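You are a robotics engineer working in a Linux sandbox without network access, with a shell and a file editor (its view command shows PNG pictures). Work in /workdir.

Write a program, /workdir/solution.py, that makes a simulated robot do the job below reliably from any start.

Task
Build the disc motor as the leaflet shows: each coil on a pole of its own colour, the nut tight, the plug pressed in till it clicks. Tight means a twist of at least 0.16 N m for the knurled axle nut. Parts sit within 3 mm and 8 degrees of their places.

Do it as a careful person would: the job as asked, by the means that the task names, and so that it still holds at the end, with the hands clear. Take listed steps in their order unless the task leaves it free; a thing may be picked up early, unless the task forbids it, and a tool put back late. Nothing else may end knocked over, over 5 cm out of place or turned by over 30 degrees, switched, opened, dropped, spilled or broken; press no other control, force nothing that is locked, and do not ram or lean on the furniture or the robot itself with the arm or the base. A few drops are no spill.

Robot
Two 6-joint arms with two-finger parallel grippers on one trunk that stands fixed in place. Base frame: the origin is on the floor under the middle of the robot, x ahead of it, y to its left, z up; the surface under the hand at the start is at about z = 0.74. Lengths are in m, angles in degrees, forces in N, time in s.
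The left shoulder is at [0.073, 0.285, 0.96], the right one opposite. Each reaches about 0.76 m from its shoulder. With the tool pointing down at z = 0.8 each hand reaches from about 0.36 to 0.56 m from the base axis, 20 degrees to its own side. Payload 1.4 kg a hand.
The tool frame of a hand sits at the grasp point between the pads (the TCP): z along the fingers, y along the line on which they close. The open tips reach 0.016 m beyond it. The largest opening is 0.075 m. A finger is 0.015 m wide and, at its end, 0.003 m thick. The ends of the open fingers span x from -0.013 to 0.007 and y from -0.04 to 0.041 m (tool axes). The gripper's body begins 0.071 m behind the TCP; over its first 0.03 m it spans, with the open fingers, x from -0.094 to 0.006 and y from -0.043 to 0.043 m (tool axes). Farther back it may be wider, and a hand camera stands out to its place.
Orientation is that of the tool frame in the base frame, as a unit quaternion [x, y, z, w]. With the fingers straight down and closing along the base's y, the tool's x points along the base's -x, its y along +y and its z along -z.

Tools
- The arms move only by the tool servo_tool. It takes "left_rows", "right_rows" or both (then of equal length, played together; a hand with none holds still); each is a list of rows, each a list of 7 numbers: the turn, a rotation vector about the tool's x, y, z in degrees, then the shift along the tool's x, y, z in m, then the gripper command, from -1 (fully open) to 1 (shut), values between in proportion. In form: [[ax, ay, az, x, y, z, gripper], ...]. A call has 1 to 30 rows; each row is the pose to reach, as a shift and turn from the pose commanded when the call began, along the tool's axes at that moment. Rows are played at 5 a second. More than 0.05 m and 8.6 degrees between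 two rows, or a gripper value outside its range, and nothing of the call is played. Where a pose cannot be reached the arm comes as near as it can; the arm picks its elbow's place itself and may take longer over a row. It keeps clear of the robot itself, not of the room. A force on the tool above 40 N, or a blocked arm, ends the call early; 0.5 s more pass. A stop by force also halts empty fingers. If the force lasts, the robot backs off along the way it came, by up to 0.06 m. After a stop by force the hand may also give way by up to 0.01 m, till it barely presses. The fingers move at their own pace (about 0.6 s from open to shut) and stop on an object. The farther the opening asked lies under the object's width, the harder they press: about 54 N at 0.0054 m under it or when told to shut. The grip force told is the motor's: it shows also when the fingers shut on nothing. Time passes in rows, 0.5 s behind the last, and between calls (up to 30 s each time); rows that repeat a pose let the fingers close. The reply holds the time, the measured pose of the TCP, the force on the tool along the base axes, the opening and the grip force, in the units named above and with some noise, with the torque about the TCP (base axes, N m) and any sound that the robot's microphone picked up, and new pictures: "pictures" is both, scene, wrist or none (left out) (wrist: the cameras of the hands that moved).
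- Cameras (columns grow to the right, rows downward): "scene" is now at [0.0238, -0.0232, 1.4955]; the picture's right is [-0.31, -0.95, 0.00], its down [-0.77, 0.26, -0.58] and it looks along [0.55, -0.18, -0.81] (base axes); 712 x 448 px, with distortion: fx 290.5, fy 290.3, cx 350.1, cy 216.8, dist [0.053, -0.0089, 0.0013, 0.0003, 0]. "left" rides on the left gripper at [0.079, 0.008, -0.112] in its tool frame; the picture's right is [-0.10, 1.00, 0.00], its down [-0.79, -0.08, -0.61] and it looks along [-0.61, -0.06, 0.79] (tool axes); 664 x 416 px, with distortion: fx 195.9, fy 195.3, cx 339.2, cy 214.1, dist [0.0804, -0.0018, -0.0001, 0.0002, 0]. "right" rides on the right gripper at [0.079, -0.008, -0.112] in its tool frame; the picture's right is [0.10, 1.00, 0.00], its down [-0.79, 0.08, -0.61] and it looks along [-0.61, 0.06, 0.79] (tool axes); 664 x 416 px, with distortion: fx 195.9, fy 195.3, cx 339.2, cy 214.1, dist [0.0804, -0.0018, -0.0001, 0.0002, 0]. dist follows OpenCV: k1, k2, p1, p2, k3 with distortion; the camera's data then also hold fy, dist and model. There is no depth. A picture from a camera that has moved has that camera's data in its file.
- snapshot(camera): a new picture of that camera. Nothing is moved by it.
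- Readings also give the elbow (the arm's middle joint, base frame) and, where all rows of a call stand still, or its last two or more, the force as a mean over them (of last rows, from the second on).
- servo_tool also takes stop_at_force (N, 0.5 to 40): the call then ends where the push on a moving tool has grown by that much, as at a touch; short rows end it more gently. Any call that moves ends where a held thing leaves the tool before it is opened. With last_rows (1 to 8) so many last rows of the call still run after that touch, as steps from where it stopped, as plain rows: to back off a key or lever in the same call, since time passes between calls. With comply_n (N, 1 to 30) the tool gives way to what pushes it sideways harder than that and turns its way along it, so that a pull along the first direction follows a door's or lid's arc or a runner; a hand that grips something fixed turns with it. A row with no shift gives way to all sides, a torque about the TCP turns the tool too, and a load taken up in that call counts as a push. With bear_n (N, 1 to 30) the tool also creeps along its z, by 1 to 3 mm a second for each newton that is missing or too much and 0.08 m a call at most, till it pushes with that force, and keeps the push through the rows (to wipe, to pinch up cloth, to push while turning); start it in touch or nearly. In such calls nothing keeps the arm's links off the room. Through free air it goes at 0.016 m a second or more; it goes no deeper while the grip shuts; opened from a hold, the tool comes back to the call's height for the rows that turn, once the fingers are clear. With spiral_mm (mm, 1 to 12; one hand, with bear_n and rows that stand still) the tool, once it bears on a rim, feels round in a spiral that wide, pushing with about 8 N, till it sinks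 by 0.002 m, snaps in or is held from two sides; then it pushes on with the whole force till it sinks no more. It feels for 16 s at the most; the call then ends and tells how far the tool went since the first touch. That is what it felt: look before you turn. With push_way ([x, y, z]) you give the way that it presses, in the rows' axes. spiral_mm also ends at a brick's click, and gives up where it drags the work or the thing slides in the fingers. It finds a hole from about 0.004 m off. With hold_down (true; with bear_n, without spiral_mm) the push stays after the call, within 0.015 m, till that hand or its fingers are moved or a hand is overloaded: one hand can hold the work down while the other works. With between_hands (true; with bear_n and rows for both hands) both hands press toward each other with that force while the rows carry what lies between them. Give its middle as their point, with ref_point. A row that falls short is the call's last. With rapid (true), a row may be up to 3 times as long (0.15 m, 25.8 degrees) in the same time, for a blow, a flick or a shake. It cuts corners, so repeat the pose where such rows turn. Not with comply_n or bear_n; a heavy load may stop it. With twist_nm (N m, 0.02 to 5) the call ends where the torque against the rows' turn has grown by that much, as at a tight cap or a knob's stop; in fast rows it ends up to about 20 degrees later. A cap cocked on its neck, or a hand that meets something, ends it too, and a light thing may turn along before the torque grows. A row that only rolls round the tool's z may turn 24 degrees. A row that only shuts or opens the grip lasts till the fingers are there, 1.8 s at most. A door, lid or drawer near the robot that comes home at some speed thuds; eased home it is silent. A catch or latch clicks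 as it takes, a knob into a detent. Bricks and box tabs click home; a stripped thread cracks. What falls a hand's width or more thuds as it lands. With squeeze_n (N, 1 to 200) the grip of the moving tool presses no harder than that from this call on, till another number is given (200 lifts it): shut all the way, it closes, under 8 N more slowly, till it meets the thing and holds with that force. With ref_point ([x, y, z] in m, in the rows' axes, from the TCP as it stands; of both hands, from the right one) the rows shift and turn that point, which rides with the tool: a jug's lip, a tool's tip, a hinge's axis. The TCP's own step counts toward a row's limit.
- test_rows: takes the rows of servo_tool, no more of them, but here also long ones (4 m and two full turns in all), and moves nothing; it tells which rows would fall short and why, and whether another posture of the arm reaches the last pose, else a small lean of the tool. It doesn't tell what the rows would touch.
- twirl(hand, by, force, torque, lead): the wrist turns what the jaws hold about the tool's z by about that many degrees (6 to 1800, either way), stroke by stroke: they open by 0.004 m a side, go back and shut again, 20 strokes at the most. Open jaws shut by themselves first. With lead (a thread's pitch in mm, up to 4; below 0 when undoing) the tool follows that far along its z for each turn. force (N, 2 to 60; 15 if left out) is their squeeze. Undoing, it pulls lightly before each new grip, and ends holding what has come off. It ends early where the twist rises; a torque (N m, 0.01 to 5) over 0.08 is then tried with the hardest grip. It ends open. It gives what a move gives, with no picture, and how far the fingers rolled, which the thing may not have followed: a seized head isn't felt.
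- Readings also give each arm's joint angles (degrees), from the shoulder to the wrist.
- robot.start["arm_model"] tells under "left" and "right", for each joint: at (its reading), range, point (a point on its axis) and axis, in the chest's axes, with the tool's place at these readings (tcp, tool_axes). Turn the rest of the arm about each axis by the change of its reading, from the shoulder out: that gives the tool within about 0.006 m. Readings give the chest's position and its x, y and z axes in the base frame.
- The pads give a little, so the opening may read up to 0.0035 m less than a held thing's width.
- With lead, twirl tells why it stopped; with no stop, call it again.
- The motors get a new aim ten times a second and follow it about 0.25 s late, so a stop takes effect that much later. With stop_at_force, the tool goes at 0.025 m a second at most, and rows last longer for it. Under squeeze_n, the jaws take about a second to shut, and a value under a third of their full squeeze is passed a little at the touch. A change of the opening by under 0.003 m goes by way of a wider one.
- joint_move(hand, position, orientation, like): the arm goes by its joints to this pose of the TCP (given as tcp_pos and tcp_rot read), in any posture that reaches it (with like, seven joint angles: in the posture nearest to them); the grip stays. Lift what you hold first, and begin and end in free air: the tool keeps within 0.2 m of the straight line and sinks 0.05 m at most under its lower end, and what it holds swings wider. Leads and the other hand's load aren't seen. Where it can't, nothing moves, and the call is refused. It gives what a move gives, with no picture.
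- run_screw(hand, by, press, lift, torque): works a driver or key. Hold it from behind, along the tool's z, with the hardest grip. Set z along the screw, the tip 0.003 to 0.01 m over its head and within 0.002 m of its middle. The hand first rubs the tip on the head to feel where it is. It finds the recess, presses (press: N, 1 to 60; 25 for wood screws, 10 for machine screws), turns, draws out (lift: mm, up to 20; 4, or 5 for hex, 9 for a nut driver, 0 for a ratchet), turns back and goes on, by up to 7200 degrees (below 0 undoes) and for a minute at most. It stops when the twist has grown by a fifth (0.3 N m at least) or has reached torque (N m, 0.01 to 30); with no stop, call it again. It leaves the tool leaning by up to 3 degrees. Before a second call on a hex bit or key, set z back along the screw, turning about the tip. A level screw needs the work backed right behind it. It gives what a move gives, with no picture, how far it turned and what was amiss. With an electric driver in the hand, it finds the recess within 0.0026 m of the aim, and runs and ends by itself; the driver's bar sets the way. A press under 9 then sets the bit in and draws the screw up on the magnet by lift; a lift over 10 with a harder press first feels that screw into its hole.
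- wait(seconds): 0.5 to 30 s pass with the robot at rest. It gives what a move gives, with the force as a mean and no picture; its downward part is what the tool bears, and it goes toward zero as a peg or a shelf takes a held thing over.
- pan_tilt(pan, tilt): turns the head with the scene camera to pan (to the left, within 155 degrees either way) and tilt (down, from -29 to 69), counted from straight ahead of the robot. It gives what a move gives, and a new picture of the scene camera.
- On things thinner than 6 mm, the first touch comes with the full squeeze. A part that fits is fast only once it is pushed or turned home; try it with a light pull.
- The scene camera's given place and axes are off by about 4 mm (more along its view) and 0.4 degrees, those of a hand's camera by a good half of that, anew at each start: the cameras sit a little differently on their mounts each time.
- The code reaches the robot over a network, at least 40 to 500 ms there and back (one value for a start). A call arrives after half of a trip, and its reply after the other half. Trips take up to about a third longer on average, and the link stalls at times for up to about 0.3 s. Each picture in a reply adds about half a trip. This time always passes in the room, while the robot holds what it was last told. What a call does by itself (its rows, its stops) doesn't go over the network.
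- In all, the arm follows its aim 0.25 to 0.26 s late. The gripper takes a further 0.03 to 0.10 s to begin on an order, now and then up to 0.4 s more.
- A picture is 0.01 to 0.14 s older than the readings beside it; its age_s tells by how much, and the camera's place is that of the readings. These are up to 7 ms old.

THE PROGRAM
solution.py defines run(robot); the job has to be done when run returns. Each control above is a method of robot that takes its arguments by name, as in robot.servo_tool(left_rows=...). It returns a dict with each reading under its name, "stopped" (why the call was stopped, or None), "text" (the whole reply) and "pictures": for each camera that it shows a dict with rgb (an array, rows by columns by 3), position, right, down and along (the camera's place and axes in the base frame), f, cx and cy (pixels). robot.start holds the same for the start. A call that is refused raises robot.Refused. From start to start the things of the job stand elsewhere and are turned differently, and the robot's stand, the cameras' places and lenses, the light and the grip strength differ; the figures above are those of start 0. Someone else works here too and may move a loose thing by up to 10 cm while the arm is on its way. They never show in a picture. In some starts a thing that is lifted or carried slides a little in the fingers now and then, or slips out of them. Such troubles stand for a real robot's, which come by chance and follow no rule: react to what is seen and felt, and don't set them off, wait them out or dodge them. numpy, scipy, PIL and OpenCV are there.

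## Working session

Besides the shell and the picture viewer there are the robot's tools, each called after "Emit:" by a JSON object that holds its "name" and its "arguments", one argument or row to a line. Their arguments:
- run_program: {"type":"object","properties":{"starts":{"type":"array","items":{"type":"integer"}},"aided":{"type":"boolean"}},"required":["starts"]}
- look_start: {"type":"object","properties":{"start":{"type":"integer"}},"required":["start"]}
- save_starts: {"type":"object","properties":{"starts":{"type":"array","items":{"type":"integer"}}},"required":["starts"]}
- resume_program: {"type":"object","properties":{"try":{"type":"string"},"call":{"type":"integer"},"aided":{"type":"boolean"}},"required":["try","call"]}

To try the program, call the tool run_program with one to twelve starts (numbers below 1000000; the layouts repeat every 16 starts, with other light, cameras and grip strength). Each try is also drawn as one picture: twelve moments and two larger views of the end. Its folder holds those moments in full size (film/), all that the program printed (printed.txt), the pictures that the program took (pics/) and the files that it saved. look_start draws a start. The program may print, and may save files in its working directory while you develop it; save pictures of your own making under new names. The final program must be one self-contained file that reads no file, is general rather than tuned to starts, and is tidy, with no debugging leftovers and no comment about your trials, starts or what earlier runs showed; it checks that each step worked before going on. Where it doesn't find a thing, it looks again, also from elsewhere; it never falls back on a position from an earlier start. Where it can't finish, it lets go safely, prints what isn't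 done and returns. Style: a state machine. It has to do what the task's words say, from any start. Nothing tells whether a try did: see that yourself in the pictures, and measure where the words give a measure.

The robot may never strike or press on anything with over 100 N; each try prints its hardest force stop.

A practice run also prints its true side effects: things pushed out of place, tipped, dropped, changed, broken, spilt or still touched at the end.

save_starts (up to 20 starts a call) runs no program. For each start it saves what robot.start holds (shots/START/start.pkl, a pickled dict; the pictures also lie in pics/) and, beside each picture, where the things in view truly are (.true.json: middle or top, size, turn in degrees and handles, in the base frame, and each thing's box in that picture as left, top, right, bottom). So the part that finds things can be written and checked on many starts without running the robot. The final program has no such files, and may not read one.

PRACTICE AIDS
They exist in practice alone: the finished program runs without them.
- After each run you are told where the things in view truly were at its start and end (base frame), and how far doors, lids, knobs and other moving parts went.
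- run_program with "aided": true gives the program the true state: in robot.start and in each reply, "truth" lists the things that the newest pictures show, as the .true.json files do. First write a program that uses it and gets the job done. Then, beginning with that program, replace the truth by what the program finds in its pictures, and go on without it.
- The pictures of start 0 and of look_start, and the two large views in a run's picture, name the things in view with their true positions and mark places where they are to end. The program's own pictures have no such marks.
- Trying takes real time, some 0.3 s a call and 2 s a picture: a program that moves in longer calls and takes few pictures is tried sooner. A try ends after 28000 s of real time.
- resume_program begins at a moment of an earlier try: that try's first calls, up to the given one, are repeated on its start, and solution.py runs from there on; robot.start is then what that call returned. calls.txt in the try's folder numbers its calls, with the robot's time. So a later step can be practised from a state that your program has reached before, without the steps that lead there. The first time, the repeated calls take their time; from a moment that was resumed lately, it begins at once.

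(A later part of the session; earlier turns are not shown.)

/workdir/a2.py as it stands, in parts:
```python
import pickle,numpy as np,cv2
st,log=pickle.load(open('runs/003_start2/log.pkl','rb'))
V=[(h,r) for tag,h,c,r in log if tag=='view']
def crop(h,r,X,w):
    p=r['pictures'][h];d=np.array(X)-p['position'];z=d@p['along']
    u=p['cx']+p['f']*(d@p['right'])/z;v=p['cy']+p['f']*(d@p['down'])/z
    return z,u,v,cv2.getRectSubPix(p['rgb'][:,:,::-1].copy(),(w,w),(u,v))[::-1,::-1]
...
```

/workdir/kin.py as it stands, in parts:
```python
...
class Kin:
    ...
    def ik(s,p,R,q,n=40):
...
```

View /workdir/v/a.png

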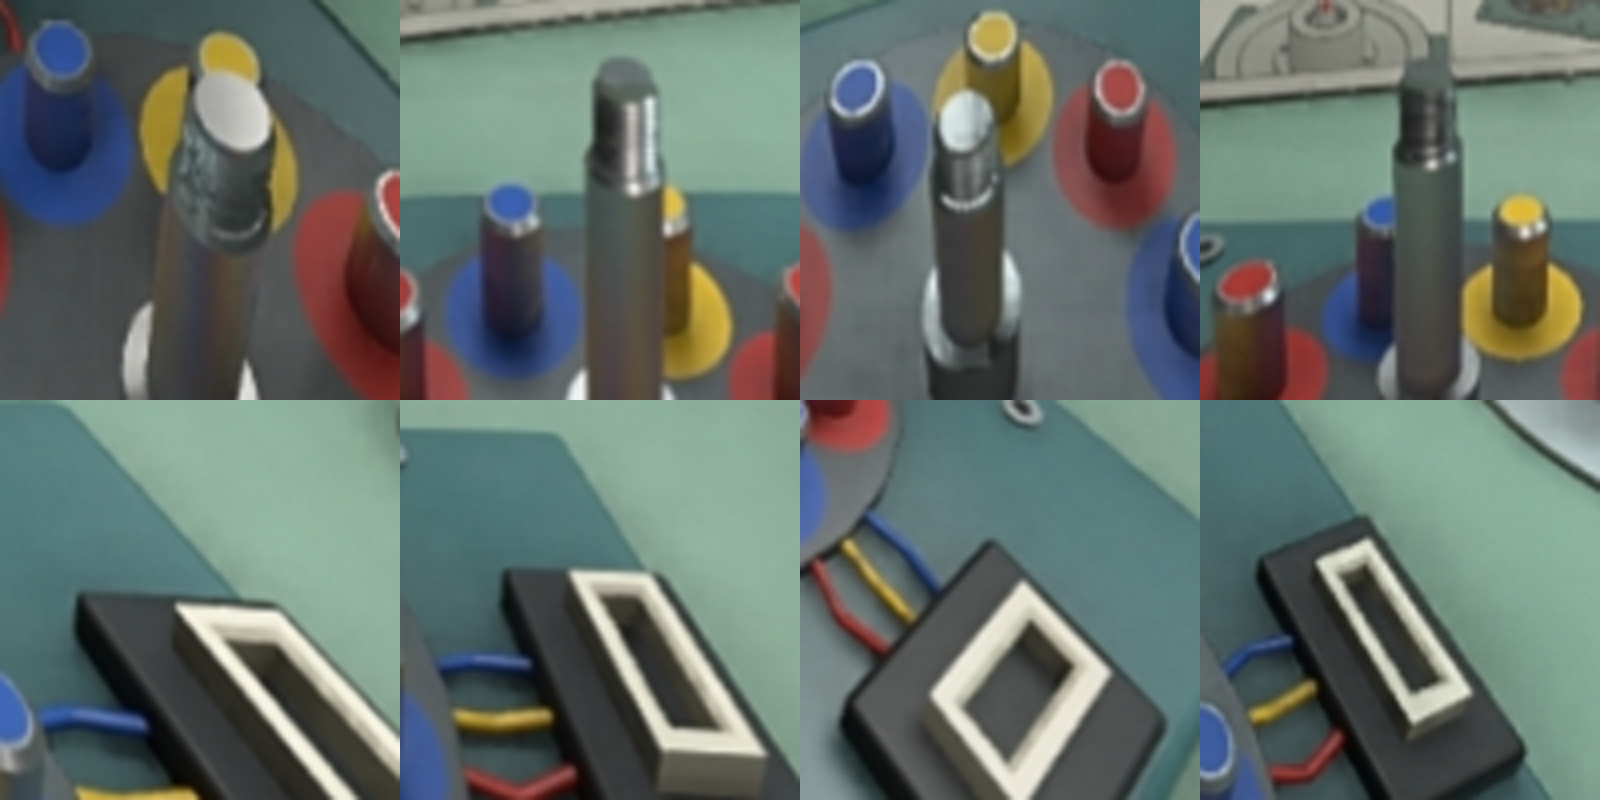

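```bash
mkdir -p /workdir/src; cd /workdir; cat > src/a_geometry.py <<'E'
import cv2
import numpy as np
from scipy.spatial.transform import Rotation

MM = 1e-3
DEG = np.pi / 180
X_AXIS, Y_AXIS, UP = np.eye(3)
TABLE = 0.74


# ---------------------------------------------------------------- geometry

def turn(vector):
    """Rotation matrix of a rotation vector."""
    return cv2.Rodrigues(np.asarray(vector, float))[0]


def turn_vector(matrix):
    return Rotation.from_matrix(matrix).as_rotvec()


def frame(position=(0, 0, 0), rotation=None):
    pose = np.eye(4)
    pose[:3, 3] = position
    if rotation is not None:
        pose[:3, :3] = rotation
    return pose


def inverse(pose):
    return frame(-pose[:3, :3].T @ pose[:3, 3], pose[:3, :3].T)


def apply(pose, points):
    return np.asarray(points) @ pose[:3, :3].T + pose[:3, 3]


def shifted(pose, shift):
    return frame(pose[:3, 3] + shift, pose[:3, :3])


def nudged(pose, twist):
    """The pose shifted by twist[:3] and turned about its own origin by twist[3:], both in base axes."""
    return frame(pose[:3, 3] + twist[:3], turn(twist[3:]) @ pose[:3, :3])


def twist_between(start, end):
    return np.r_[end[:3, 3] - start[:3, 3], turn_vector(end[:3, :3] @ start[:3, :3].T)]


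def norm(vector):
    return float(np.linalg.norm(vector))


def unit(vector):
    return vector / np.maximum(np.linalg.norm(vector, axis=-1, keepdims=True), 1e-12)


def wrap(angle, period=2 * np.pi):
    return (angle + period / 2) % period - period / 2


def level(azimuth):
    return np.array([np.cos(azimuth), np.sin(azimuth), 0.0])


def azimuth_of(vector):
    return float(np.arctan2(vector[1], vector[0]))


def angle_between(a, b):
    return float(np.arctan2(norm(np.cross(a, b)), a @ b))


def swing(a, b):
    """The shortest rotation that takes direction a to direction b."""
    axis = np.cross(a, b)
    return turn(unit(axis) * angle_between(a, b))


def standing(position, yaw=0.0):
    return frame(position, turn(UP * yaw))


def attitude(heading, pitch, bank=0.0):
    """Tool axes with the fingers leaning by pitch toward the heading, the camera behind them."""
    return turn(UP * heading) @ turn(-Y_AXIS * pitch) @ turn(X_AXIS * bank) @ np.diag([-1.0, 1.0, -1.0])
E
cat > src/b_vision.py <<'E'


# ---------------------------------------------------------------- pictures and edge fitting

class View:
    """A picture, its lens, and the place its camera is believed to have."""

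    def __init__(self, picture):
        self.rgb = np.ascontiguousarray(picture["rgb"][:, :, :3]).astype(np.float32)
        self.focal = np.array([picture["f"], picture.get("fy", picture["f"])], float)
        self.centre = np.array([picture["cx"], picture["cy"]], float)
        self.lens = np.asarray(picture.get("dist", np.zeros(5)), float)
        axes = np.column_stack([picture["right"], picture["down"], picture["along"]])
        self.pose = frame(picture["position"], Rotation.from_matrix(axes).as_matrix())
        self.size = np.array(self.rgb.shape[1::-1])
        self.blocked = np.zeros(self.rgb.shape[:2], bool)
        self.smooth = cv2.GaussianBlur(self.rgb, (0, 0), 0.6)

    @property
    def eye(self):
        return self.pose[:3, 3]

    def pixels(self, local):
        """Pixels of points in the camera's own axes."""
        depth = np.maximum(local[..., 2], 1e-3)
        x, y = np.clip(local[..., 0] / depth, -3, 3), np.clip(local[..., 1] / depth, -3, 3)
        k1, k2, p1, p2, k3 = self.lens
        r2 = np.minimum(x * x + y * y, 4.0)
        gain = 1 + r2 * (k1 + r2 * (k2 + r2 * k3))
        bent = np.stack([x * gain + 2 * p1 * x * y + p2 * (r2 + 2 * x * x),
                         y * gain + p1 * (r2 + 2 * y * y) + 2 * p2 * x * y], -1)
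        return bent * self.focal + self.centre

    def project(self, points):
        return self.pixels(apply(inverse(self.pose), points))

    def rays(self, pixels):
        matrix = np.array([[self.focal[0], 0, self.centre[0]], [0, self.focal[1], self.centre[1]], [0, 0, 1]])
        flat = cv2.undistortPointsIter(np.asarray(pixels, float).reshape(-1, 1, 2), matrix, self.lens, None, None,
                                       (cv2.TERM_CRITERIA_COUNT, 20, 0)).reshape(-1, 2)
        return unit(np.c_[flat, np.ones(len(flat))] @ self.pose[:3, :3].T).reshape(np.shape(pixels)[:-1] + (3,))

    def on_level(self, pixels, height):
        """Where the rays through these pixels meet a level plane."""
        rays = self.rays(pixels)
        return self.eye + rays * (height - self.eye[2]) / np.minimum(rays[..., 2:], -1e-3)

    def shows(self, pixels, margin=3):
        inside = np.all((pixels >= margin) & (pixels <= self.size - 1 - margin), -1)
        at = np.clip(np.rint(pixels).astype(int), 0, self.size - 1)
        return inside & ~self.blocked[at[..., 1], at[..., 0]]

    def sample(self, pixels, image=None):
        image = self.smooth if image is None else image
        grid = np.asarray(pixels, np.float32).reshape(-1, 2)
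        count = len(grid)
        grid = np.r_[grid, np.zeros((-count % 512, 2), np.float32)].reshape(-1, 512, 2)
        values = cv2.remap(image, grid, None, cv2.INTER_LINEAR, borderMode=cv2.BORDER_REPLICATE)
        return values.reshape((-1,) + image.shape[2:])[:count].reshape(np.shape(pixels)[:-1] + image.shape[2:])


# A cue is the mix of red, green and blue that is higher on the inner side of an edge; ANY takes every change.
RED = (0.8, -0.4, -0.4)
YELLOW = (0.45, 0.35, -0.8)
BLUE = (-0.45, -0.35, 0.8)
BRIGHT = (0.33, 0.34, 0.33)
DARK = (-0.33, -0.34, -0.33)
ANY = (0.0, 0.0, 0.0)


class Shape:
    """A body as upright cylinders and boxes, with the edges that a picture can show of it."""

    def __init__(self):
        self.cylinders = np.zeros((0, 5))
        self.boxes = np.zeros((0, 6))
        self.marks = np.zeros((0, 16))
        self.flanks = []

    def add_marks(self, points, tangents, outward, cue, facing=None, tag=0):
        count = len(points)
        columns = [points, tangents, outward, cue, np.zeros(3) if facing is None else facing]
        block = np.hstack([np.broadcast_to(c, (count, 3)) for c in columns] + [np.full((count, 1), tag)])
        self.marks = np.r_[self.marks, block]

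    def ring(self, radius, height, cue, count=32, at=(0, 0), facing=None, tag=0):
        """A level circle; facing +1 or -1 keeps it to views from above or below."""
        angles = (np.arange(count) + 0.5) * 2 * np.pi / count
        radial = np.c_[np.cos(angles), np.sin(angles), np.zeros(count)]
        self.add_marks(radial * radius + [*at, height], np.cross(UP, radial), radial, cue,
                       None if facing is None else UP * facing, tag)

    def line(self, start, end, outward, cue, count=12, facing=None, tag=0):
        start, end = np.array(start, float), np.array(end, float)
        steps = np.linspace(0.08, 0.92, count)[:, None]
        self.add_marks(start + steps * (end - start), unit(end - start), outward, cue, facing, tag)

    def rectangle(self, low, high, height, cue, step, tag=0):
        corners = [(low[0], low[1]), (high[0], low[1]), (high[0], high[1]), (low[0], high[1])]
        for a, b in zip(corners, corners[1:] + corners[:1]):
            way = np.r_[np.subtract(b, a), 0]
            self.line([*a, height], [*b, height], unit(np.cross(way, UP)), cue, max(4, int(norm(way) / step)), tag=tag)

    def cylinder(self, radius, low, high, at=(0, 0), cue=None, count=8, tag=0):
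        """A solid cylinder; with a cue, its two outlines count as edges."""
        self.cylinders = np.r_[self.cylinders, [[*at, radius, low, high]]]
        if cue is not None:
            self.flanks.append((np.array([*at, 0.0]), radius, np.linspace(low, high, count + 2)[1:-1], cue, tag))

    def box(self, low, high):
        self.boxes = np.r_[self.boxes, [[*low, *high]]]

    def hides(self, points, eye, inset=0.35 * MM):
        """Which of these points the solids hide from the eye; all in the shape's own axes."""
        ray = eye - points
        ray = np.where(np.abs(ray) < 1e-9, 1e-9, ray)
        hidden = np.zeros(len(points), bool)
        if len(self.cylinders):
            c = self.cylinders
            off = points[:, None, :2] - c[:, :2]
            a = (ray[:, :2] ** 2).sum(1)[:, None]
            b = (off * ray[:, None, :2]).sum(2)
            root = b * b - a * ((off ** 2).sum(2) - (c[:, 2] - inset) ** 2)
            half = np.sqrt(np.maximum(root, 0))
            low = (c[:, 3] + inset / 2 - points[:, 2:]) / ray[:, 2:]
            high = (c[:, 4] - inset / 2 - points[:, 2:]) / ray[:, 2:]
            enter = np.maximum(np.maximum((-b - half) / a, np.minimum(low, high)), 0)
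            leave = np.minimum(np.minimum((-b + half) / a, np.maximum(low, high)), 1)
            hidden |= ((root > 0) & (enter < leave)).any(1)
        if len(self.boxes):
            low = (self.boxes[:, :3] + inset - points[:, None]) / ray[:, None]
            high = (self.boxes[:, 3:] - inset - points[:, None]) / ray[:, None]
            enter = np.maximum(np.minimum(low, high).max(2), 0)
            hidden |= (enter < np.minimum(np.maximum(low, high).min(2), 1)).any(1)
        return hidden

    def edges(self, eye):
        """The marks seen from this eye: rows of point, tangent, outward way, cue, facing and tag."""
        blocks = [self.marks]
        for centre, radius, heights, cue, tag in self.flanks:
            toward = (eye - centre) * [1, 1, 0]
            if norm(toward) > 1.3 * radius:
                spread = np.arccos(radius / norm(toward))
                for side in (-spread, spread):
                    radial = level(azimuth_of(toward) + side)
                    block = np.tile(np.r_[centre + radial * radius, UP, radial, cue, 0, 0, 0, tag], (len(heights), 1))
                    block[:, 2] = heights
                    blocks.append(block)
        marks = np.vstack(blocks)
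        marks = marks[((eye - marks[:, :3]) * marks[:, 12:15]).sum(1) >= 0]
        return marks[~self.hides(marks[:, :3], eye)]


class Trace:
    """The visible edges of a shape as they fall in a picture."""

    def __init__(self, view, shape, pose, others=(), masked=True):
        marks = shape.edges(apply(inverse(pose), view.eye))
        points = apply(pose, marks[:, :3])
        keep = (points - view.eye) @ view.pose[:3, 2] > 0.02
        for other, other_pose in others:
            back = inverse(other_pose)
            keep &= ~other.hides(apply(back, points), apply(back, view.eye), -0.7 * MM)
        pixels = view.project(points)
        self.whole = len(marks)
        if masked:
            keep &= view.shows(pixels)
        marks, self.points, self.pixels = marks[keep], points[keep], pixels[keep]
        along = unit(view.project(self.points + 1e-4 * marks[:, 3:6] @ pose[:3, :3].T) - self.pixels)
        outward = view.project(self.points + 1e-4 * marks[:, 6:9] @ pose[:3, :3].T) - self.pixels
        normals = along[:, ::-1] * [1, -1]
        self.normals = normals * np.where((normals * outward).sum(1) < 0, -1, 1)[:, None]
        self.cues, self.tags, self.marks = marks[:, 9:12], marks[:, 15].astype(int), marks

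    def __len__(self):
        return len(self.points)

    def strength(self, drop):
        """How well colour drops across the edges (marks by tries by colours) answer the cues."""
        cued = np.einsum("ntc,nc->nt", drop, self.cues)
        return np.where(self.cues.any(1)[:, None], cued, 0.5 * np.linalg.norm(drop, axis=2))

    def measure(self, view, reach):
        """Offset along each normal to the best edge within reach, and that edge's strength."""
        steps = np.arange(-reach - 1.5, reach + 1.51, 0.5)
        profile = view.sample(self.pixels[:, None] + steps[:, None] * self.normals[:, None])
        strength = self.strength(profile[:, :-4] - profile[:, 4:])
        steps = steps[2:-2]
        middle = strength[:, 1:-1]
        peaks = (middle >= strength[:, :-2]) & (middle > strength[:, 2:])
        merit = np.where(peaks, np.sqrt(np.maximum(middle, 0)) * np.exp(-0.5 * (steps[1:-1] / reach) ** 2), 0)
        best = merit.argmax(1) + 1
        rows = np.arange(len(best))
        before, peak, after = strength[rows, best - 1], strength[rows, best], strength[rows, best + 1]
        offset = steps[best] + 0.25 * (before - after) / np.minimum(before - 2 * peak + after, -1e-6)
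        found = merit.max(1) > 0
        return np.where(found, offset, 0), np.where(found, peak, 0)

    def best_shift(self, view, reach, step=1.5):
        """The shift of the whole trace that fits the picture best, and its score from 0 to 1."""
        line = np.arange(-reach, reach + 1e-6, step)
        shifts = np.stack(np.meshgrid(line, line), -1).reshape(-1, 2)
        at = self.pixels[:, None] + shifts
        across = self.normals[:, None] * step
        strength = self.strength(view.sample(at - across) - view.sample(at + across))
        seen = view.shows(at)
        score = (np.tanh(strength / 25) * seen).sum(0) / np.maximum(seen.sum(0), 0.6 * len(self))
        score -= 0.03 * (shifts ** 2).sum(1) / reach ** 2
        return shifts[score.argmax()], float(score.max())

    def slopes(self, view, origin):
        """How the edges move along their normals with a twist of the body about this origin."""
        gradient = np.stack([((view.project(self.points + 1e-5 * axis) - self.pixels) * self.normals).sum(1)
                             for axis in np.eye(3)], 1) / 1e-5
        return np.c_[gradient, np.cross(self.points - origin, gradient)]


class Fit:
    """A shape's pose in one picture: support is the share of its visible edges that were found."""

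    def __init__(self, pose, support=0.0, count=0, information=None):
        self.pose, self.support, self.count = pose, support, count
        self.information = np.zeros((6, 6)) if information is None else information


def fit_shape(view, shape, pose, spread, others=(), reaches=(4, 3, 2, 1.5, 1.5), prior=None):
    """Pull a pose onto the picture's edges; spread is the covariance of the twist that the prior pose allows."""
    prior = pose if prior is None else prior
    stiffness = np.linalg.inv(np.diag(np.square(spread)) if np.ndim(spread) == 1 else spread)
    fit = Fit(pose)
    for reach in reaches:
        trace = Trace(view, shape, pose, others)
        if len(trace) < 8:
            return Fit(pose)
        offset, strength = trace.measure(view, reach)
        slopes = trace.slopes(view, pose[:3, 3])
        trust = np.clip((strength - 3) / 20, 0, 1)
        away, step = twist_between(prior, pose), np.zeros(6)
        for scale in (reach, 0.5 * reach, max(0.3 * reach, 0.45)):
            weight = trust / (1 + ((offset - slopes @ step) / scale) ** 2) ** 2 / EDGE_NOISE ** 2
            information = slopes.T @ (slopes * weight[:, None])
            step = np.linalg.solve(information + stiffness, slopes.T @ (weight * offset) - stiffness @ away)
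        pose = nudged(pose, step)
        found = (np.abs(offset - slopes @ step) < 0.8) * np.clip(strength / 12, 0, 1)
        fit = Fit(pose, float(found.mean()), len(trace), information)
    return fit


EDGE_NOISE = 0.6
E
cat > dev.py <<'E'
"""development helpers: loads src/*.py into this namespace"""
import glob,pickle,json,sys,time,os
for _f in sorted(glob.glob('/workdir/src/*.py')): exec(compile(open(_f).read(),_f,'exec'),globals())
np.set_printoptions(precision=2,suppress=True,linewidth=200)
def draw(view,traces,box=None,scale=3,gamma=0.75,flip=True,text=None):
    if box is None:
        P=np.vstack([t.pixels for t in traces]);c=(P.min(0)+P.max(0))/2;w=max((P.max(0)-P.min(0)).max()/2+10,30);box=(*(c-w),*(c+w))
    x0,y0,x1,y1=[int(b) for b in box]
    if scale>20: scale=scale/(x1-x0)
    M=np.array([[scale,0,-x0*scale],[0,scale,-y0*scale]],float)
    im=cv2.warpAffine((255*(view.rgb[:,:,::-1]/255)**gamma).astype(np.uint8),M,(round((x1-x0)*scale),round((y1-y0)*scale)),flags=cv2.INTER_CUBIC)
    for k,t in enumerate(traces):
        for p in t.pixels: cv2.circle(im,tuple(int(v*16) for v in (p-[x0,y0])*scale),16,[(255,0,255),(0,255,0),(255,255,0),(0,128,255)][k%4],-1,cv2.LINE_AA,4)
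    if flip: im=im[::-1,::-1].copy()
    if text: cv2.putText(im,text,(2,12),0,0.42,(0,0,0),3);cv2.putText(im,text,(2,12),0,0.42,(0,255,255),1)
    return im
def sheet(ims,cols,out='/workdir/v/a.png'):
    h=max(i.shape[0] for i in ims);w=max(i.shape[1] for i in ims);cols=min(cols,len(ims))
    M=np.zeros(((len(ims)+cols-1)//cols*h,cols*w,3),np.uint8)
    for k,i in enumerate(ims): M[k//cols*h:k//cols*h+i.shape[0],k%cols*w:k%cols*w+i.shape[1]]=i
    cv2.imwrite(out,M)
E
cat > a4.py <<'E'
from dev import *
from scipy.optimize import least_squares
st,log=pickle.load(open('runs/003_start2/log.pkl','rb'))
M0=dict(Rp=48.,zt=47.,zb=18.,a0=-10.,rd=4.3,rb=15.5,rp=5.5,zp=14.,x0=-85.,x1=125.,py=85.,kx0=94.,kx1=112.,ky=16.5,kz=35.,bx0=86.,bx1=120.,by=26.,bz=24.,sx=71.,rs=5.,rh=2.,rsh=9.,zsh=47.5,ra=6.,rt=5.,zax=108.,rtop=4.,Rd=66.)
def stator(m):
    m={k:v*MM for k,v in m.items()};s=Shape()
    for k in range(9):
        at=(level(m['a0']/MM*DEG+k*40*DEG)*m['Rp'])[:2];cue=(BLUE,RED,YELLOW)[k%3]
        s.ring(m['rd'],m['zt'],cue,12,at,tag=1);s.ring(m['rb'],m['zb'],cue,24,at,tag=2)
        s.cylinder(m['rp'],m['zb'],m['zt']-1*MM,at,DARK if k%3==2 else None,3,tag=3)
    s.rectangle((m['x0'],-m['py']),(m['x1'],m['py']),m['zp'],ANY,10*MM,tag=4);s.box((m['x0'],-m['py'],0),(m['x1'],m['py'],m['zp']))
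    s.rectangle((m['kx0'],-m['ky']),(m['kx1'],m['ky']),m['kz'],BRIGHT,2*MM,tag=5);s.box((m['kx0'],-m['ky'],0),(m['kx1'],m['ky'],m['kz']))
    s.rectangle((m['bx0'],-m['by']),(m['bx1'],m['by']),m['bz'],ANY,4*MM,tag=6);s.box((m['bx0'],-m['by'],0),(m['bx1'],m['by'],m['bz']))
    for a in (-1,1):
        for b in (-1,1): s.ring(m['rs'],m['zp']+.3*MM,BRIGHT,12,(a*m['sx'],b*m['sx']),tag=7)
    s.cylinder(m['rsh'],m['zb'],m['zsh'],cue=ANY,tag=8);s.ring(m['rsh']-.4*MM,m['zsh'],BRIGHT,20,tag=8)
    s.cylinder(m['ra'],m['zsh'],93*MM,cue=ANY,count=16,tag=9);s.cylinder(m['rt'],96*MM,m['zax']-1*MM,cue=ANY,count=6,tag=10);s.ring(m['rtop'],m['zax'],ANY,16,tag=11)
    s.cylinder(m['Rd'],0,m['zb'])
    return s
yaw=-55*DEG;T0=standing(np.array([.484,.096,.74])-level(yaw)*.02,yaw)
def mask(v):
    for P in ([[287,178],[170,285],[170,416],[290,416]],[[392,186],[498,285],[498,416],[386,416]],[[170,275],[500,275],[500,416],[170,416]]):
        m=np.zeros(v.blocked.shape,np.uint8);cv2.fillPoly(m,[np.array(P)],1);v.blocked|=cv2.dilate(m,np.ones((19,19)))>0
if __name__=='__main__':
    S=stator(M0);D=[]
    for tag,h,c,r in log:
        if r.get('pictures') and tag[:4] in('view','step'):
            v=View(r['pictures'][h]);mask(v);T=T0
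            t=time.time();tr=Trace(v,S,T,masked=False)
            sh,sc=tr.best_shift(v,30,2)
            c=v.project(T[:3,3]+UP*.03);T=frame(v.eye)@frame(rotation=swing(*v.rays(np.array([c,c+sh]))))@frame(-v.eye)@T
            f=fit_shape(v,S,T,[.01]*3+[.1]*3,reaches=(8,6,4,3,2,1.5,1.5))
            D.append([h,v,f.pose,r,tag,f.support]);print(h[0],sh,round(sc,2),round(f.support,2),end=' | ')
    D=[d for d in D if d[5]>.5];print(len(D))
    m=dict(M0);keys=[k for k in m if k not in('Rd',)]
    for it in range(5):
        S=stator(m);H=np.eye(len(keys))*1e-2;g=np.zeros(len(keys));alt=[stator({**m,k:m[k]+1e-4}) for k in keys];res=[]
        for d in D:
            v=d[1];d[2]=fit_shape(v,S,d[2],[.01]*3+[.1]*3,reaches=(2,1.5)).pose
            tr=Trace(v,S,d[2]);off,stg=tr.measure(v,2);J=tr.slopes(v,d[2][:3,3]);w=np.clip((stg-3)/20,0,1)/(1+(off/.6)**2)**2
            trs=[Trace(v,a,d[2]) for a in alt]
            Jm=np.stack([((t.pixels-tr.pixels)*tr.normals).sum(1)/1e-4 if len(t)==len(tr) else 0*off for t in trs],1)
            Jm=Jm-J@np.linalg.solve(J.T@(J*w[:,None]),J.T@(Jm*w[:,None]))
            H+=Jm.T@(Jm*w[:,None]);g+=Jm.T@(w*off);res.append(np.c_[tr.tags,off,stg])
        i=keys.index('Rp');H[i,i]+=1e9;i=keys.index('zb');H[i,i]+=1e9;i=keys.index('a0');
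        for k,dx in zip(keys,np.linalg.solve(H,g)): m[k]=float(m[k]+dx)
    print({k:round(v,2) for k,v in m.items()});res=np.vstack(res)
    for t in range(1,12):
        x=res[(res[:,0]==t)&(res[:,2]>8)];print(t,len(x),round(np.median(np.abs(x[:,1])),2),end=' | ')
    pickle.dump([(d[0],d[1].pose,d[2],{k:v for k,v in d[3].items() if k not in('pictures','truth')},d[4]) for d in D],open('v/cal2.pkl','wb'))
    S=stator(m);sheet([draw(D[i][1],[Trace(D[i][1],S,D[i][2])],(180,0,500,260),2.4) for i in (20,50)],2)
E
time python3 a4.py
```

```text
l [ 2. -4.] 0.8 0.77 | l [ 0. -4.] 0.84 0.78 | l [ 0. -4.] 0.81 0.75 | l [ 2. -4.] 0.83 0.78 | l [ 2. -4.] 0.83 0.73 | l [ 0. -4.] 0.83 0.77 | l [ 0. -4.] 0.8 0.78 | l [ 2. -4.] 0.83 0.77 | l [ 2. -4.] 0.82 0.77 | l [ 2. -4.] 0.82 0.76 | l [ 2. -4.] 0.8 0.76 | l [ 2. -4.] 0.82 0.75 | l [ 2. -2.] 0.73 0.79 | l [ 6. -6.] 0.7 0.61 | l [ 6. -4.] 0.64 0.74 | l [-2. -4.] 0.69 0.73 | l [ 0. -4.] 0.73 0.81 | l [-2. -6.] 0.69 0.66 | l [ 0. -6.] 0.8 0.68 | l [-2. -6.] 0.46 0.72 | l [ 0. -6.] 0.75 0.62 | l [ 4. -4.] 0.8 0.79 | l [-2. -6.] 0.7 0.68 | l [ -2. -10.] 0.29 0.71 | l [ 2. -6.] 0.72 0.72 | l [ 2. -6.] 0.72 0.74 | l [-2. -4.] 0.71 0.79 | l [ 6. -4.] 0.57 0.68 | l [ 0. -6.] 0.63 0.63 | l [-2. -4.] 0.62 0.67 | l [ 6. -2.] 0.69 0.78 | l [ 6. -6.] 0.36 0.61 | l [ 4. -4.] 0.75 0.81 | l [ 0. -4.] 0.78 0.79 | l [ 2. -4.] 0.73 0.69 | l [ 6. -4.] 0.57 0.72 | l [ 2. -4.] 0.77 0.7 | l [-2. -6.] 0.7 0.65 | l [-2. -2.] 0.7 0.67 | l [ 0. -6.] 0.76 0.77 | l [-2. -6.] 0.41 0.7 | l [ 4. -6.] 0.7 0.71 | r [ 0. -6.] 0.6 0.6 | r [ 0. -6.] 0.53 0.52 | r [ 2. -6.] 0.58 0.56 | r [-2. -6.] 0.7 0.56 | r [-2. -8.] 0.51 0.6 | r [-6. -6.] 0.73 0.61 | r [-6. -6.] 0.72 0.67 | r [ 0. -8.] 0.59 0.64 | r [ 2. -6.] 0.54 0.5 | r [-6. -6.] 0.72 0.61 | r [ 2. -8.] 0.62 0.68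 | r [-4. -6.] 0.72 0.65 | r [ 0. -8.] 0.54 0.57 | r [-4. -6.] 0.72 0.67 | r [-6. -6.] 0.58 0.58 | r [-4. -6.] 0.68 0.71 | r [ 0. -8.] 0.53 0.58 | r [ -4. -10.] 0.65 0.59 | r [-2. -6.] 0.53 0.59 | r [ 0. -6.] 0.6 0.58 | r [ -2. -10.] 0.57 0.64 | r [-6. -8.] 0.62 0.57 | r [-6. -4.] 0.72 0.64 | r [-8. -6.] 0.64 0.68 | 66
{'Rp': 48.0, 'zt': 44.62, 'zb': 18.0, 'a0': -10.01, 'rd': 4.85, 'rb': 15.45, 'rp': 7.07, 'zp': 13.5, 'x0': -84.51, 'x1': 124.06, 'py': 83.98, 'kx0': 95.33, 'kx1': 112.67, 'ky': 16.83, 'kz': 31.47, 'bx0': 86.0, 'bx1': 119.73, 'by': 26.09, 'bz': 22.39, 'sx': 71.51, 'rs': 4.99, 'rh': 2.0, 'rsh': 9.17, 'zsh': 45.6, 'ra': 5.96, 'rt': 4.96, 'zax': 107.04, 'rtop': 3.98, 'Rd': 66.0}
1 5859 0.13 | 2 8370 0.12 | 3 903 0.14 | 4 2828 0.32 | 5 2184 0.13 | 6 1803 0.26 | 7 1897 0.16 | 8 1735 0.22 | 9 1834 0.24 | 10 741 0.3 | 11 942 0.14 | 
real	0m24.747s
user	0m23.883s
sys	0m1.483s
```

View /workdir/v/a.png

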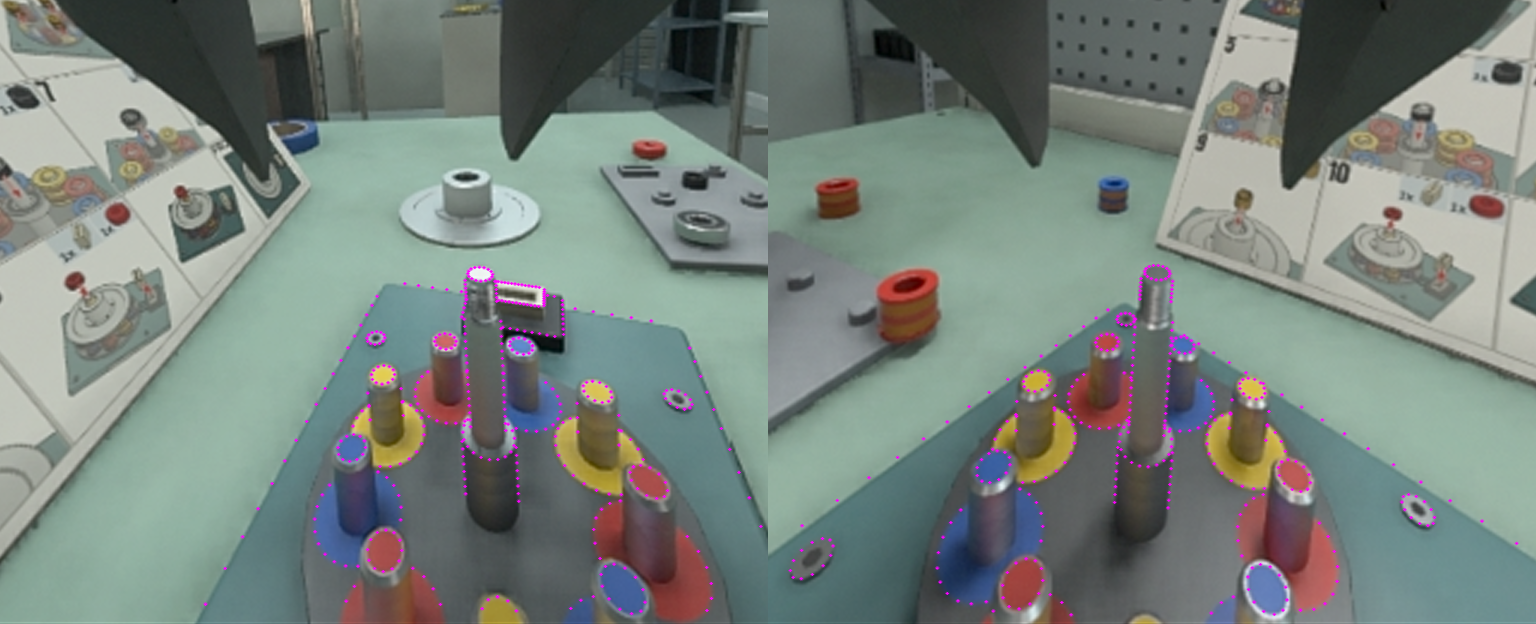

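```bash
cd /workdir; cat > a5.py <<'E'
from dev import *
from kin import Kin
from scipy.optimize import least_squares
st,log=pickle.load(open('runs/003_start2/log.pkl','rb'))
D=pickle.load(open('v/cal2.pkl','rb'))
yaw=-55*DEG;T0=standing(np.array([.484,.096,.74])-level(yaw)*.02,yaw)
for h in ('left','right'):
    K=Kin(st,h);p=st['pictures'][h]
    mount=frame([.079,.008 if h=='left' else -.008,-.112])
    Ms=[inverse(frame(r[h+'_tcp_pos'],Rotation.from_quat(r[h+'_tcp_rot']).as_matrix()))@C for hh,C,T,r,tag in D if hh==h]
    mount=frame(np.mean([m[:3,3] for m in Ms],0),Rotation.from_matrix([m[:3,:3] for m in Ms]).mean().as_matrix());print(mount[:3,3]*1e3,(mount[:3,:3].T*1e4).round())
    for hh,C,T,r,tag in D:
        if hh!=h: continue
        true=T0@inverse(T)@C@inverse(mount);read=C@inverse(mount)
        q=np.radians(r[h+'_joint angles'])[[0,1,3,4,5,6]]
        qr,_=K.ik(read[:3,3],read[:3,:3],q);qt,_=K.ik(true[:3,3],true[:3,:3],q)
        tw=twist_between(read,true)
        print(tag,np.degrees(q).round(0),'dq',np.degrees(qt-qr),'dp',(tw[:3]*1e3).round(1),'dr',np.degrees(tw[3:]).round(1),'tool',np.degrees(read[:3,:3].T@tw[3:]).round(1))
E
python3 a5.py | sed 's/  */ /g'
```

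```text
[ 79.17 9.29 -111.13] [[ -966. 9953. -0.]
 [-7873. -764. -6119.]
 [-6090. -591. 7910.]]
step0 [21. 26. 91. 43. 90. 1.] dq [ 0.98 -3.51 4.08 -2.83 1.18 0.78] dp [-7. -2. 6.] dr [-0.1 -2.4 0.2] tool [-0.8 -2.3 0.1]
step0 [21. 25. 92. 43. 90. 1.] dq [ 0.73 -3.36 4.03 -2.81 1.2 0.76] dp [-6.3 -0.1 5.1] dr [ 0. -2.3 0.4] tool [-0.9 -2.2 -0.1]
step0 [21. 24. 93. 43. 90. 1.] dq [ 0.72 -3.46 4.02 -2.78 1.16 0.77] dp [-6.4 -0. 5.5] dr [-0.1 -2.4 0.4] tool [-0.8 -2.2 -0.1]
step0 [21. 25. 92. 43. 90. 1.] dq [ 0.99 -3.5 4.11 -2.87 1.19 0.78] dp [-7.1 -1.9 5.6] dr [-0.1 -2.4 0.2] tool [-0.8 -2.3 0.1]
step1 [20. 25. 93. 43. 90. 1.] dq [ 1.01 -3.4 4.04 -2.82 1.29 0.83] dp [-7. -1.8 5.1] dr [ 0.1 -2.4 0.2] tool [-0.9 -2.2 0.1]
step1 [21. 25. 92. 43. 90. 1.] dq [ 0.63 -3.51 4.04 -2.78 1.14 0.71] dp [-6.2 0.5 5.9] dr [-0.1 -2.4 0.4] tool [-0.9 -2.3 -0.1]
step1 [22. 25. 91. 43. 90. 1.] dq [ 0.72 -3.52 4.09 -2.87 1.17 0.75] dp [-6.3 -0.1 5.9] dr [-0.1 -2.4 0.4] tool [-0.8 -2.3 -0.1]
step1 [21. 25. 92. 43. 90. 1.] dq [ 1.02 -3.36 3.94 -2.74 1.24 0.84] dp [-6.9 -2. 5.4] dr [ 0. -2.3 0.2] tool [-0.8 -2.2 0.1]
step2 [21. 25. 91. 44. 90. 1.] dq [ 0.96 -3.42 4.04 -2.78 1.25 0.82] dp [-7. -1.5 5.4] dr [ 0. -2.3 0.3] tool [-0.8 -2.2 0. ]
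step2 [21. 25. 92. 43. 90. 1.] dq [ 0.97 -3.44 3.97 -2.74 1.23 0.82] dp [-6.9 -1.7 5.8] dr [-0. -2.4 0.2] tool [-0.8 -2.2 0.1]
step2 [21. 25. 93. 42. 90. 1.] dq [ 0.94 -3.53 4.12 -2.87 1.21 0.79] dp [-7. -1.4 5.8] dr [-0.1 -2.4 0.2] tool [-0.8 -2.3 0.1]
step2 [21. 25. 92. 43. 90. 1.] dq [ 0.98 -3.39 3.98 -2.78 1.26 0.82] dp [-6.8 -1.7 5.5] dr [ 0. -2.4 0.2] tool [-0.9 -2.2 0.1]
view [18. 34. 77. 57. 83. 10.] dq [ 0.85 -3.62 4.55 -3.15 1.28 0.68] dp [-6.2 -1.2 4.9] dr [ 0.3 -2.4 0.1] tool [-0.7 -2.3 0.4]
view [ 31. 21. 107. 16. 103. 10.] dq [ 1.52 -2.75 3.35 -2.44 1.68 1.16] dp [-8.9 -3.7 5.9] dr [-0.5 -2.2 0.4] tool [-0.4 -2.2 -0.4]
view [ 29. 30. 84. 48. 104. 45.] dq [ 1.97 -3.15 3.92 -2.72 1.75 1.59] dp [-9. -7.5 5.7] dr [-0.2 -2.6 0.1] tool [ 0.9 -2.4 -0.3]
view [ 17. 28. 90. 42. 69. -47.] dq [ 0.52 -2.9 3.45 -2.72 1.38 0.36] dp [-3.7 1. 5.3] dr [ 0.5 -2.3 0.3] tool [-2.2 -0.4 0.9]
view [23. 37. 72. 58. 93. 6.] dq [ 0.76 -3.57 4.67 -3.24 1.12 0.91] dp [-5.6 -1.1 5.3] dr [-0.1 -2.4 0.4] tool [-0.7 -2.3 -0.3]
view [ 21. 31. 89. 33. 68. -46.] dq [ 0.7 -2.63 3.35 -2.9 1.38 0.54] dp [-3.7 -0.8 5.4] dr [ 0.2 -2.2 0.4] tool [-2. -0.5 0.8]
view [ 24. 18. 106. 26. 81. -6.] dq [ 0.92 -3.16 3.48 -2.5 1.56 0.72] dp [-6.6 -0.1 5.7] dr [ 0. -2.3 0.5] tool [-1.3 -1.9 0.4]
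view [ 27. 46. 56. 55. 75. -20.] dq [ 0.8 -3.53 5.48 -4.03 1.59 0.79] dp [-4.4 -1.3 4.3] dr [ 0.2 -2.2 0.5] tool [-1.8 -1.3 0.4]
view [ 19. 20. 105. 17. 82. -10.] dq [ 0.67 -2.94 3.41 -2.48 1.29 0.54] dp [-6.4 0.1 6.2] dr [ 0. -2. 0.5] tool [-1.2 -1.7 0.2]
view [ 22. 43. 59. 60. 100. 26.] dq [ 0.94 -3.62 5.22 -3.43 1.17 0.97] dp [-5.9 -3.3 5.4] dr [-0. -2.2 0.3] tool [ 0.1 -2.1 -0.4]
view [ 28. 27. 88. 38. 78. -37.] dq [ 0.83 -2.66 3.19 -2.57 1.64 0.79] dp [-4.4 -0.3 5.7] dr [ 0. -2.2 0.6] tool [-2.1 -0.8 0.3]
view [ 27. 28. 89. 26. 73. -31.] dq [ 1.18 -2.69 3.65 -3.25 1.8 0.81] dp [-6.1 -3. 5.4] dr [-0.1 -2.3 0.5] tool [-1.9 -1.1 0.7]
view [ 27. 40. 73. 48. 80. -25.] dq [ 0.92 -2.96 4.28 -3.42 1.42 0.76] dp [-4.7 -2.2 4.3] dr [ 0.1 -2.2 0.3] tool [-1.8 -1.3 0.4]
view [ 31. 39. 75. 48. 95. -12.] dq [ 1.14 -2.96 4.21 -3.18 1.42 1.06] dp [-6.2 -3.3 4.7] dr [-0.2 -2.3 0.3] tool [-1.4 -1.8 -0.2]
view [ 26. 51. 50. 69. 84. -42.] dq [ 0.93 -3.69 5.74 -4.21 1.47 0.81] dp [-3.6 -2.7 4.6] dr [ 0.2 -2.4 0.1] tool [-2.3 -0.7 0.3]
view [ 29. 39. 74. 54. 113. 41.] dq [ 1.36 -2.97 4.18 -2.85 1.28 1.5 ] dp [-6.7 -5.4 4.6] dr [-0.3 -2.4 0.3] tool [ 0.7 -2.2 -1. ]
view [ 19. 31. 89. 26. 71. -14.] dq [ 0.83 -2.74 3.64 -2.86 1.49 0.54] dp [-5.6 -1.5 5. ] dr [ 0.3 -2. 0.4] tool [-1.4 -1.4 0.7]
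view [ 25. 53. 50. 62. 67. -48.] dq [ 0.56 -3.47 5.75 -4.43 1.49 0.7 ] dp [-2. -0.1 2.9] dr [ 0.3 -2.2 0.5] tool [-2.2 -0.2 0.6]
view [ 22. 46. 55. 61. 101. 40.] dq [ 1.22 -3.93 5.95 -3.96 1.1 0.94] dp [-6.7 -5.9 5.5] dr [-0.1 -2.2 0. ] tool [ 0.8 -2.1 -0.2]
view [ 29. 38. 76. 34. 113. 21.] dq [ 1.43 -2.72 3.92 -2.67 1.79 1.09] dp [-8.3 -5.2 5.9] dr [-0.1 -2.1 0.4] tool [-0.3 -2.1 -0.6]
view [ 27. 51. 49. 77. 100. 6.] dq [ 1.31 -4.42 6.87 -4.44 1.3 1.29] dp [-6.8 -4.8 4. ] dr [ 0. -2.5 0. ] tool [-1. -2.3 -0.4]
view [ 25. 42. 70. 60. 91. -21.] dq [ 0.81 -3.12 4.48 -3.37 1.19 0.71] dp [-4.4 -1.5 3.7] dr [ 0.1 -2.3 0.1] tool [-1.7 -1.5 0. ]
view [ 22. 21. 103. 28. 82. -3.] dq [ 1.07 -3.22 3.71 -2.63 1.65 0.75] dp [-7.2 -1.1 5.6] dr [ 0.2 -2.3 0.4] tool [-1.2 -2. 0.4]
view [ 30. 32. 82. 48. 109. 47.] dq [ 1.63 -2.95 3.83 -2.59 1.58 1.65] dp [-7.9 -5.8 5.4] dr [-0.3 -2.5 0.3] tool [ 0.8 -2.2 -0.8]
view [20. 23. 94. 32. 80. -3.] dq [ 0.98 -3.11 3.63 -2.53 1.55 0.73] dp [-7. -1.5 5.7] dr [ 0.2 -2.1 0.4] tool [-1.1 -1.8 0.4]
view [ 20. 25. 94. 27. 70. -34.] dq [ 0.75 -2.75 3.2 -2.49 1.43 0.49] dp [-5.2 -0.7 6.3] dr [ 0.2 -2.1 0.4] tool [-1.8 -0.9 0.8]
view [ 15. 39. 74. 53. 60. -58.] dq [ 0.36 -2.64 3.59 -3.01 1.19 0.22] dp [-1.9 0.9 3.8] dr [ 0.6 -2.2 0.2] tool [-2. 0.1 1.1]
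view [ 28. 32. 78. 54. 87. -13.] dq [ 0.99 -3.18 3.91 -2.83 1.31 0.92] dp [-5.8 -1.9 5.4] dr [-0.1 -2.3 0.3] tool [-1.4 -1.8 0.1]
view [ 28. 43. 60. 50. 78. -35.] dq [ 0.89 -2.97 4.4 -3.44 1.77 0.81] dp [-3.9 -1.8 5.3] dr [ 0.2 -2.2 0.6] tool [-2.2 -0.7 0.3]
view [25. 31. 84. 35. 98. 0.] dq [ 1.13 -3.01 3.79 -2.64 1.32 0.81] dp [-7.4 -3.4 6.5] dr [-0.2 -2.1 0.2] tool [-0.7 -2. -0.1]
[ 80.02 -7.95 -111.64] [[ 979. 9952. -4.]
 [-7870. 772. -6121.]
 [-6091. 603. 7908.]]
view [ 42. 56. 44. 61. 76. -39.] dq [ 0.5 -3.76 6.78 -4.97 0.63 -0.94] dp [-2.3 1. 2.3] dr [ 0.8 -2.2 1.1] tool [ 1.5 -1.1 -1.9]
view [ 36. 51. 55. 45. 66. -28.] dq [ 0.57 -3.13 5.51 -4.28 0.71 -1.24] dp [-3.5 0.9 2.7] dr [ 0.5 -2.6 1.2] tool [ 1.1 -1.2 -2.4]
view [ 39. 58. 44. 51. 66. -34.] dq [ 0.53 -3.79 6.99 -5.17 0.77 -1.11] dp [-2.8 0.9 2.5] dr [ 0.6 -2.6 1.1] tool [ 1.3 -1. -2.3]
view [ 44. 37. 84. 24. 87. -13.] dq [ 0.79 -2.22 3.77 -3.32 0.73 -1.21] dp [-5.4 0.6 2.9] dr [ 0.3 -2.2 1.3] tool [ 0.7 -1.6 -1.9]
view [ 41. 46. 62. 45. 73. -28.] dq [ 0.94 -2.9 4.78 -3.86 0.92 -0.97] dp [-5.3 2.6 3.4] dr [ 0.6 -2.5 1.3] tool [ 1.2 -1.2 -2.3]
view [ 50. 54. 46. 52. 120. 51.] dq [ 1.12 -1.59 2.95 -2.74 1.21 -0.75] dp [-5. 5.7 2.9] dr [-0.1 -1.7 1.1] tool [-0.9 -1.6 -0.9]
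view [ 47. 43. 64. 41. 100. 16.] dq [ 1.42 -2.04 3.63 -3.32 1.18 -0.88] dp [-7.4 5.8 2.5] dr [ 0.2 -2.1 1.5] tool [-0.1 -2. -1.7]
view [ 40. 53. 46. 55. 72. -32.] dq [ 0.75 -3.83 6.76 -4.96 0.73 -1. ] dp [-4.4 2.1 3.2] dr [ 0.7 -2.5 1.3] tool [ 1.3 -1.2 -2.3]
view [ 42. 53. 52. 41. 72. -21.] dq [ 0.65 -2.93 5.39 -4.29 0.94 -1.18] dp [-3.2 1.2 2.6] dr [ 0.4 -2.6 1. ] tool [ 1.1 -1.3 -2.2]
view [ 50. 60. 39. 52. 112. 30.] dq [ 1.04 -2.31 4.59 -3.76 1.01 -0.89] dp [-5. 5.2 1.9] dr [ 0.1 -1.7 1.3] tool [-0.4 -1.7 -1.2]
view [ 42. 49. 51. 54. 73. -41.] dq [ 0.82 -3.44 5.87 -4.37 0.71 -1. ] dp [-5.1 2.4 3.6] dr [ 0.7 -2.4 1.4] tool [ 1.4 -1. -2.2]
view [43. 59. 41. 52. 98. 28.] dq [ 0.76 -3.08 5.87 -4.64 0.81 -1.01] dp [-3.1 3.3 2.3] dr [ 0.3 -2.1 1.2] tool [-0.5 -1.9 -1.4]
view [ 43. 64. 34. 52. 76. -22.] dq [ 0.79 -4.53 8.88 -6.26 0.97 -1.08] dp [-3.9 2.8 1.9] dr [ 0.5 -2.5 1.2] tool [ 1.2 -1.4 -2.2]
view [45. 62. 35. 57. 97. 18.] dq [ 0.82 -3.78 7.29 -5.36 0.8 -0.94] dp [-3.6 3.7 2.1] dr [ 0.4 -2. 1.3] tool [-0.2 -2. -1.4]
view [43. 54. 55. 35. 96. 14.] dq [ 1.03 -2.36 4.59 -3.96 0.98 -1.15] dp [-5.7 4.1 2.3] dr [ 0. -2.2 1.4] tool [-0.1 -1.9 -1.8]
view [43. 54. 45. 59. 89. 6.] dq [ 0.92 -3.69 6.69 -5.15 0.73 -0.85] dp [-4.5 3.7 2.2] dr [ 0.7 -2.3 1.4] tool [ 0.2 -2.2 -1.7]
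view [ 43. 52. 56. 39. 71. -20.] dq [ 0.67 -2.8 5.12 -4.19 1.01 -1.09] dp [-3.3 1. 2.3] dr [ 0.5 -2.6 1. ] tool [ 1.2 -1.3 -2.2]
view [46. 59. 43. 40. 96. 17.] dq [ 0.85 -2.52 4.93 -4.08 1.04 -1.23] dp [-3.9 3.4 2.7] dr [ 0. -2.2 1.2] tool [-0. -1.8 -1.7]
view [ 42. 61. 41. 44. 81. -12.] dq [ 0.9 -3.49 6.7 -5.02 0.98 -1.16] dp [-4.7 3.5 2.7] dr [ 0.3 -2.4 1.3] tool [ 0.8 -1.5 -2.1]
view [ 42. 49. 59. 46. 76. -40.] dq [ 0.65 -2.81 5.08 -4.08 0.8 -1.01] dp [-3.7 1.1 2. ] dr [ 0.5 -2.3 1.2] tool [ 1.4 -0.9 -2. ]
view [47. 52. 51. 38. 98. 7.] dq [ 0.92 -2.28 4.21 -3.57 0.9 -1.2 ] dp [-4.9 3.6 3.3] dr [ 0.1 -2. 1.3] tool [ 0.1 -1.8 -1.7]
view [47. 50. 60. 31. 98. 13.] dq [ 1.1 -1.94 3.85 -3.51 1.08 -1.22] dp [-6.1 4. 1.9] dr [-0. -2.1 1.4] tool [ 0. -1.7 -1.8]
view [ 49. 59. 36. 62. 115. 40.] dq [ 1.06 -2.66 5.07 -3.91 0.94 -0.7 ] dp [-4.8 5.5 2.2] dr [ 0.2 -1.6 1.3] tool [-0.7 -1.7 -0.9]
view [ 48. 54. 47. 52. 111. 27.] dq [ 1.35 -2.23 4.37 -3.63 1.04 -0.78] dp [-7. 6.7 1.5] dr [ 0.1 -1.7 1.5] tool [-0.4 -1.8 -1.3]
```

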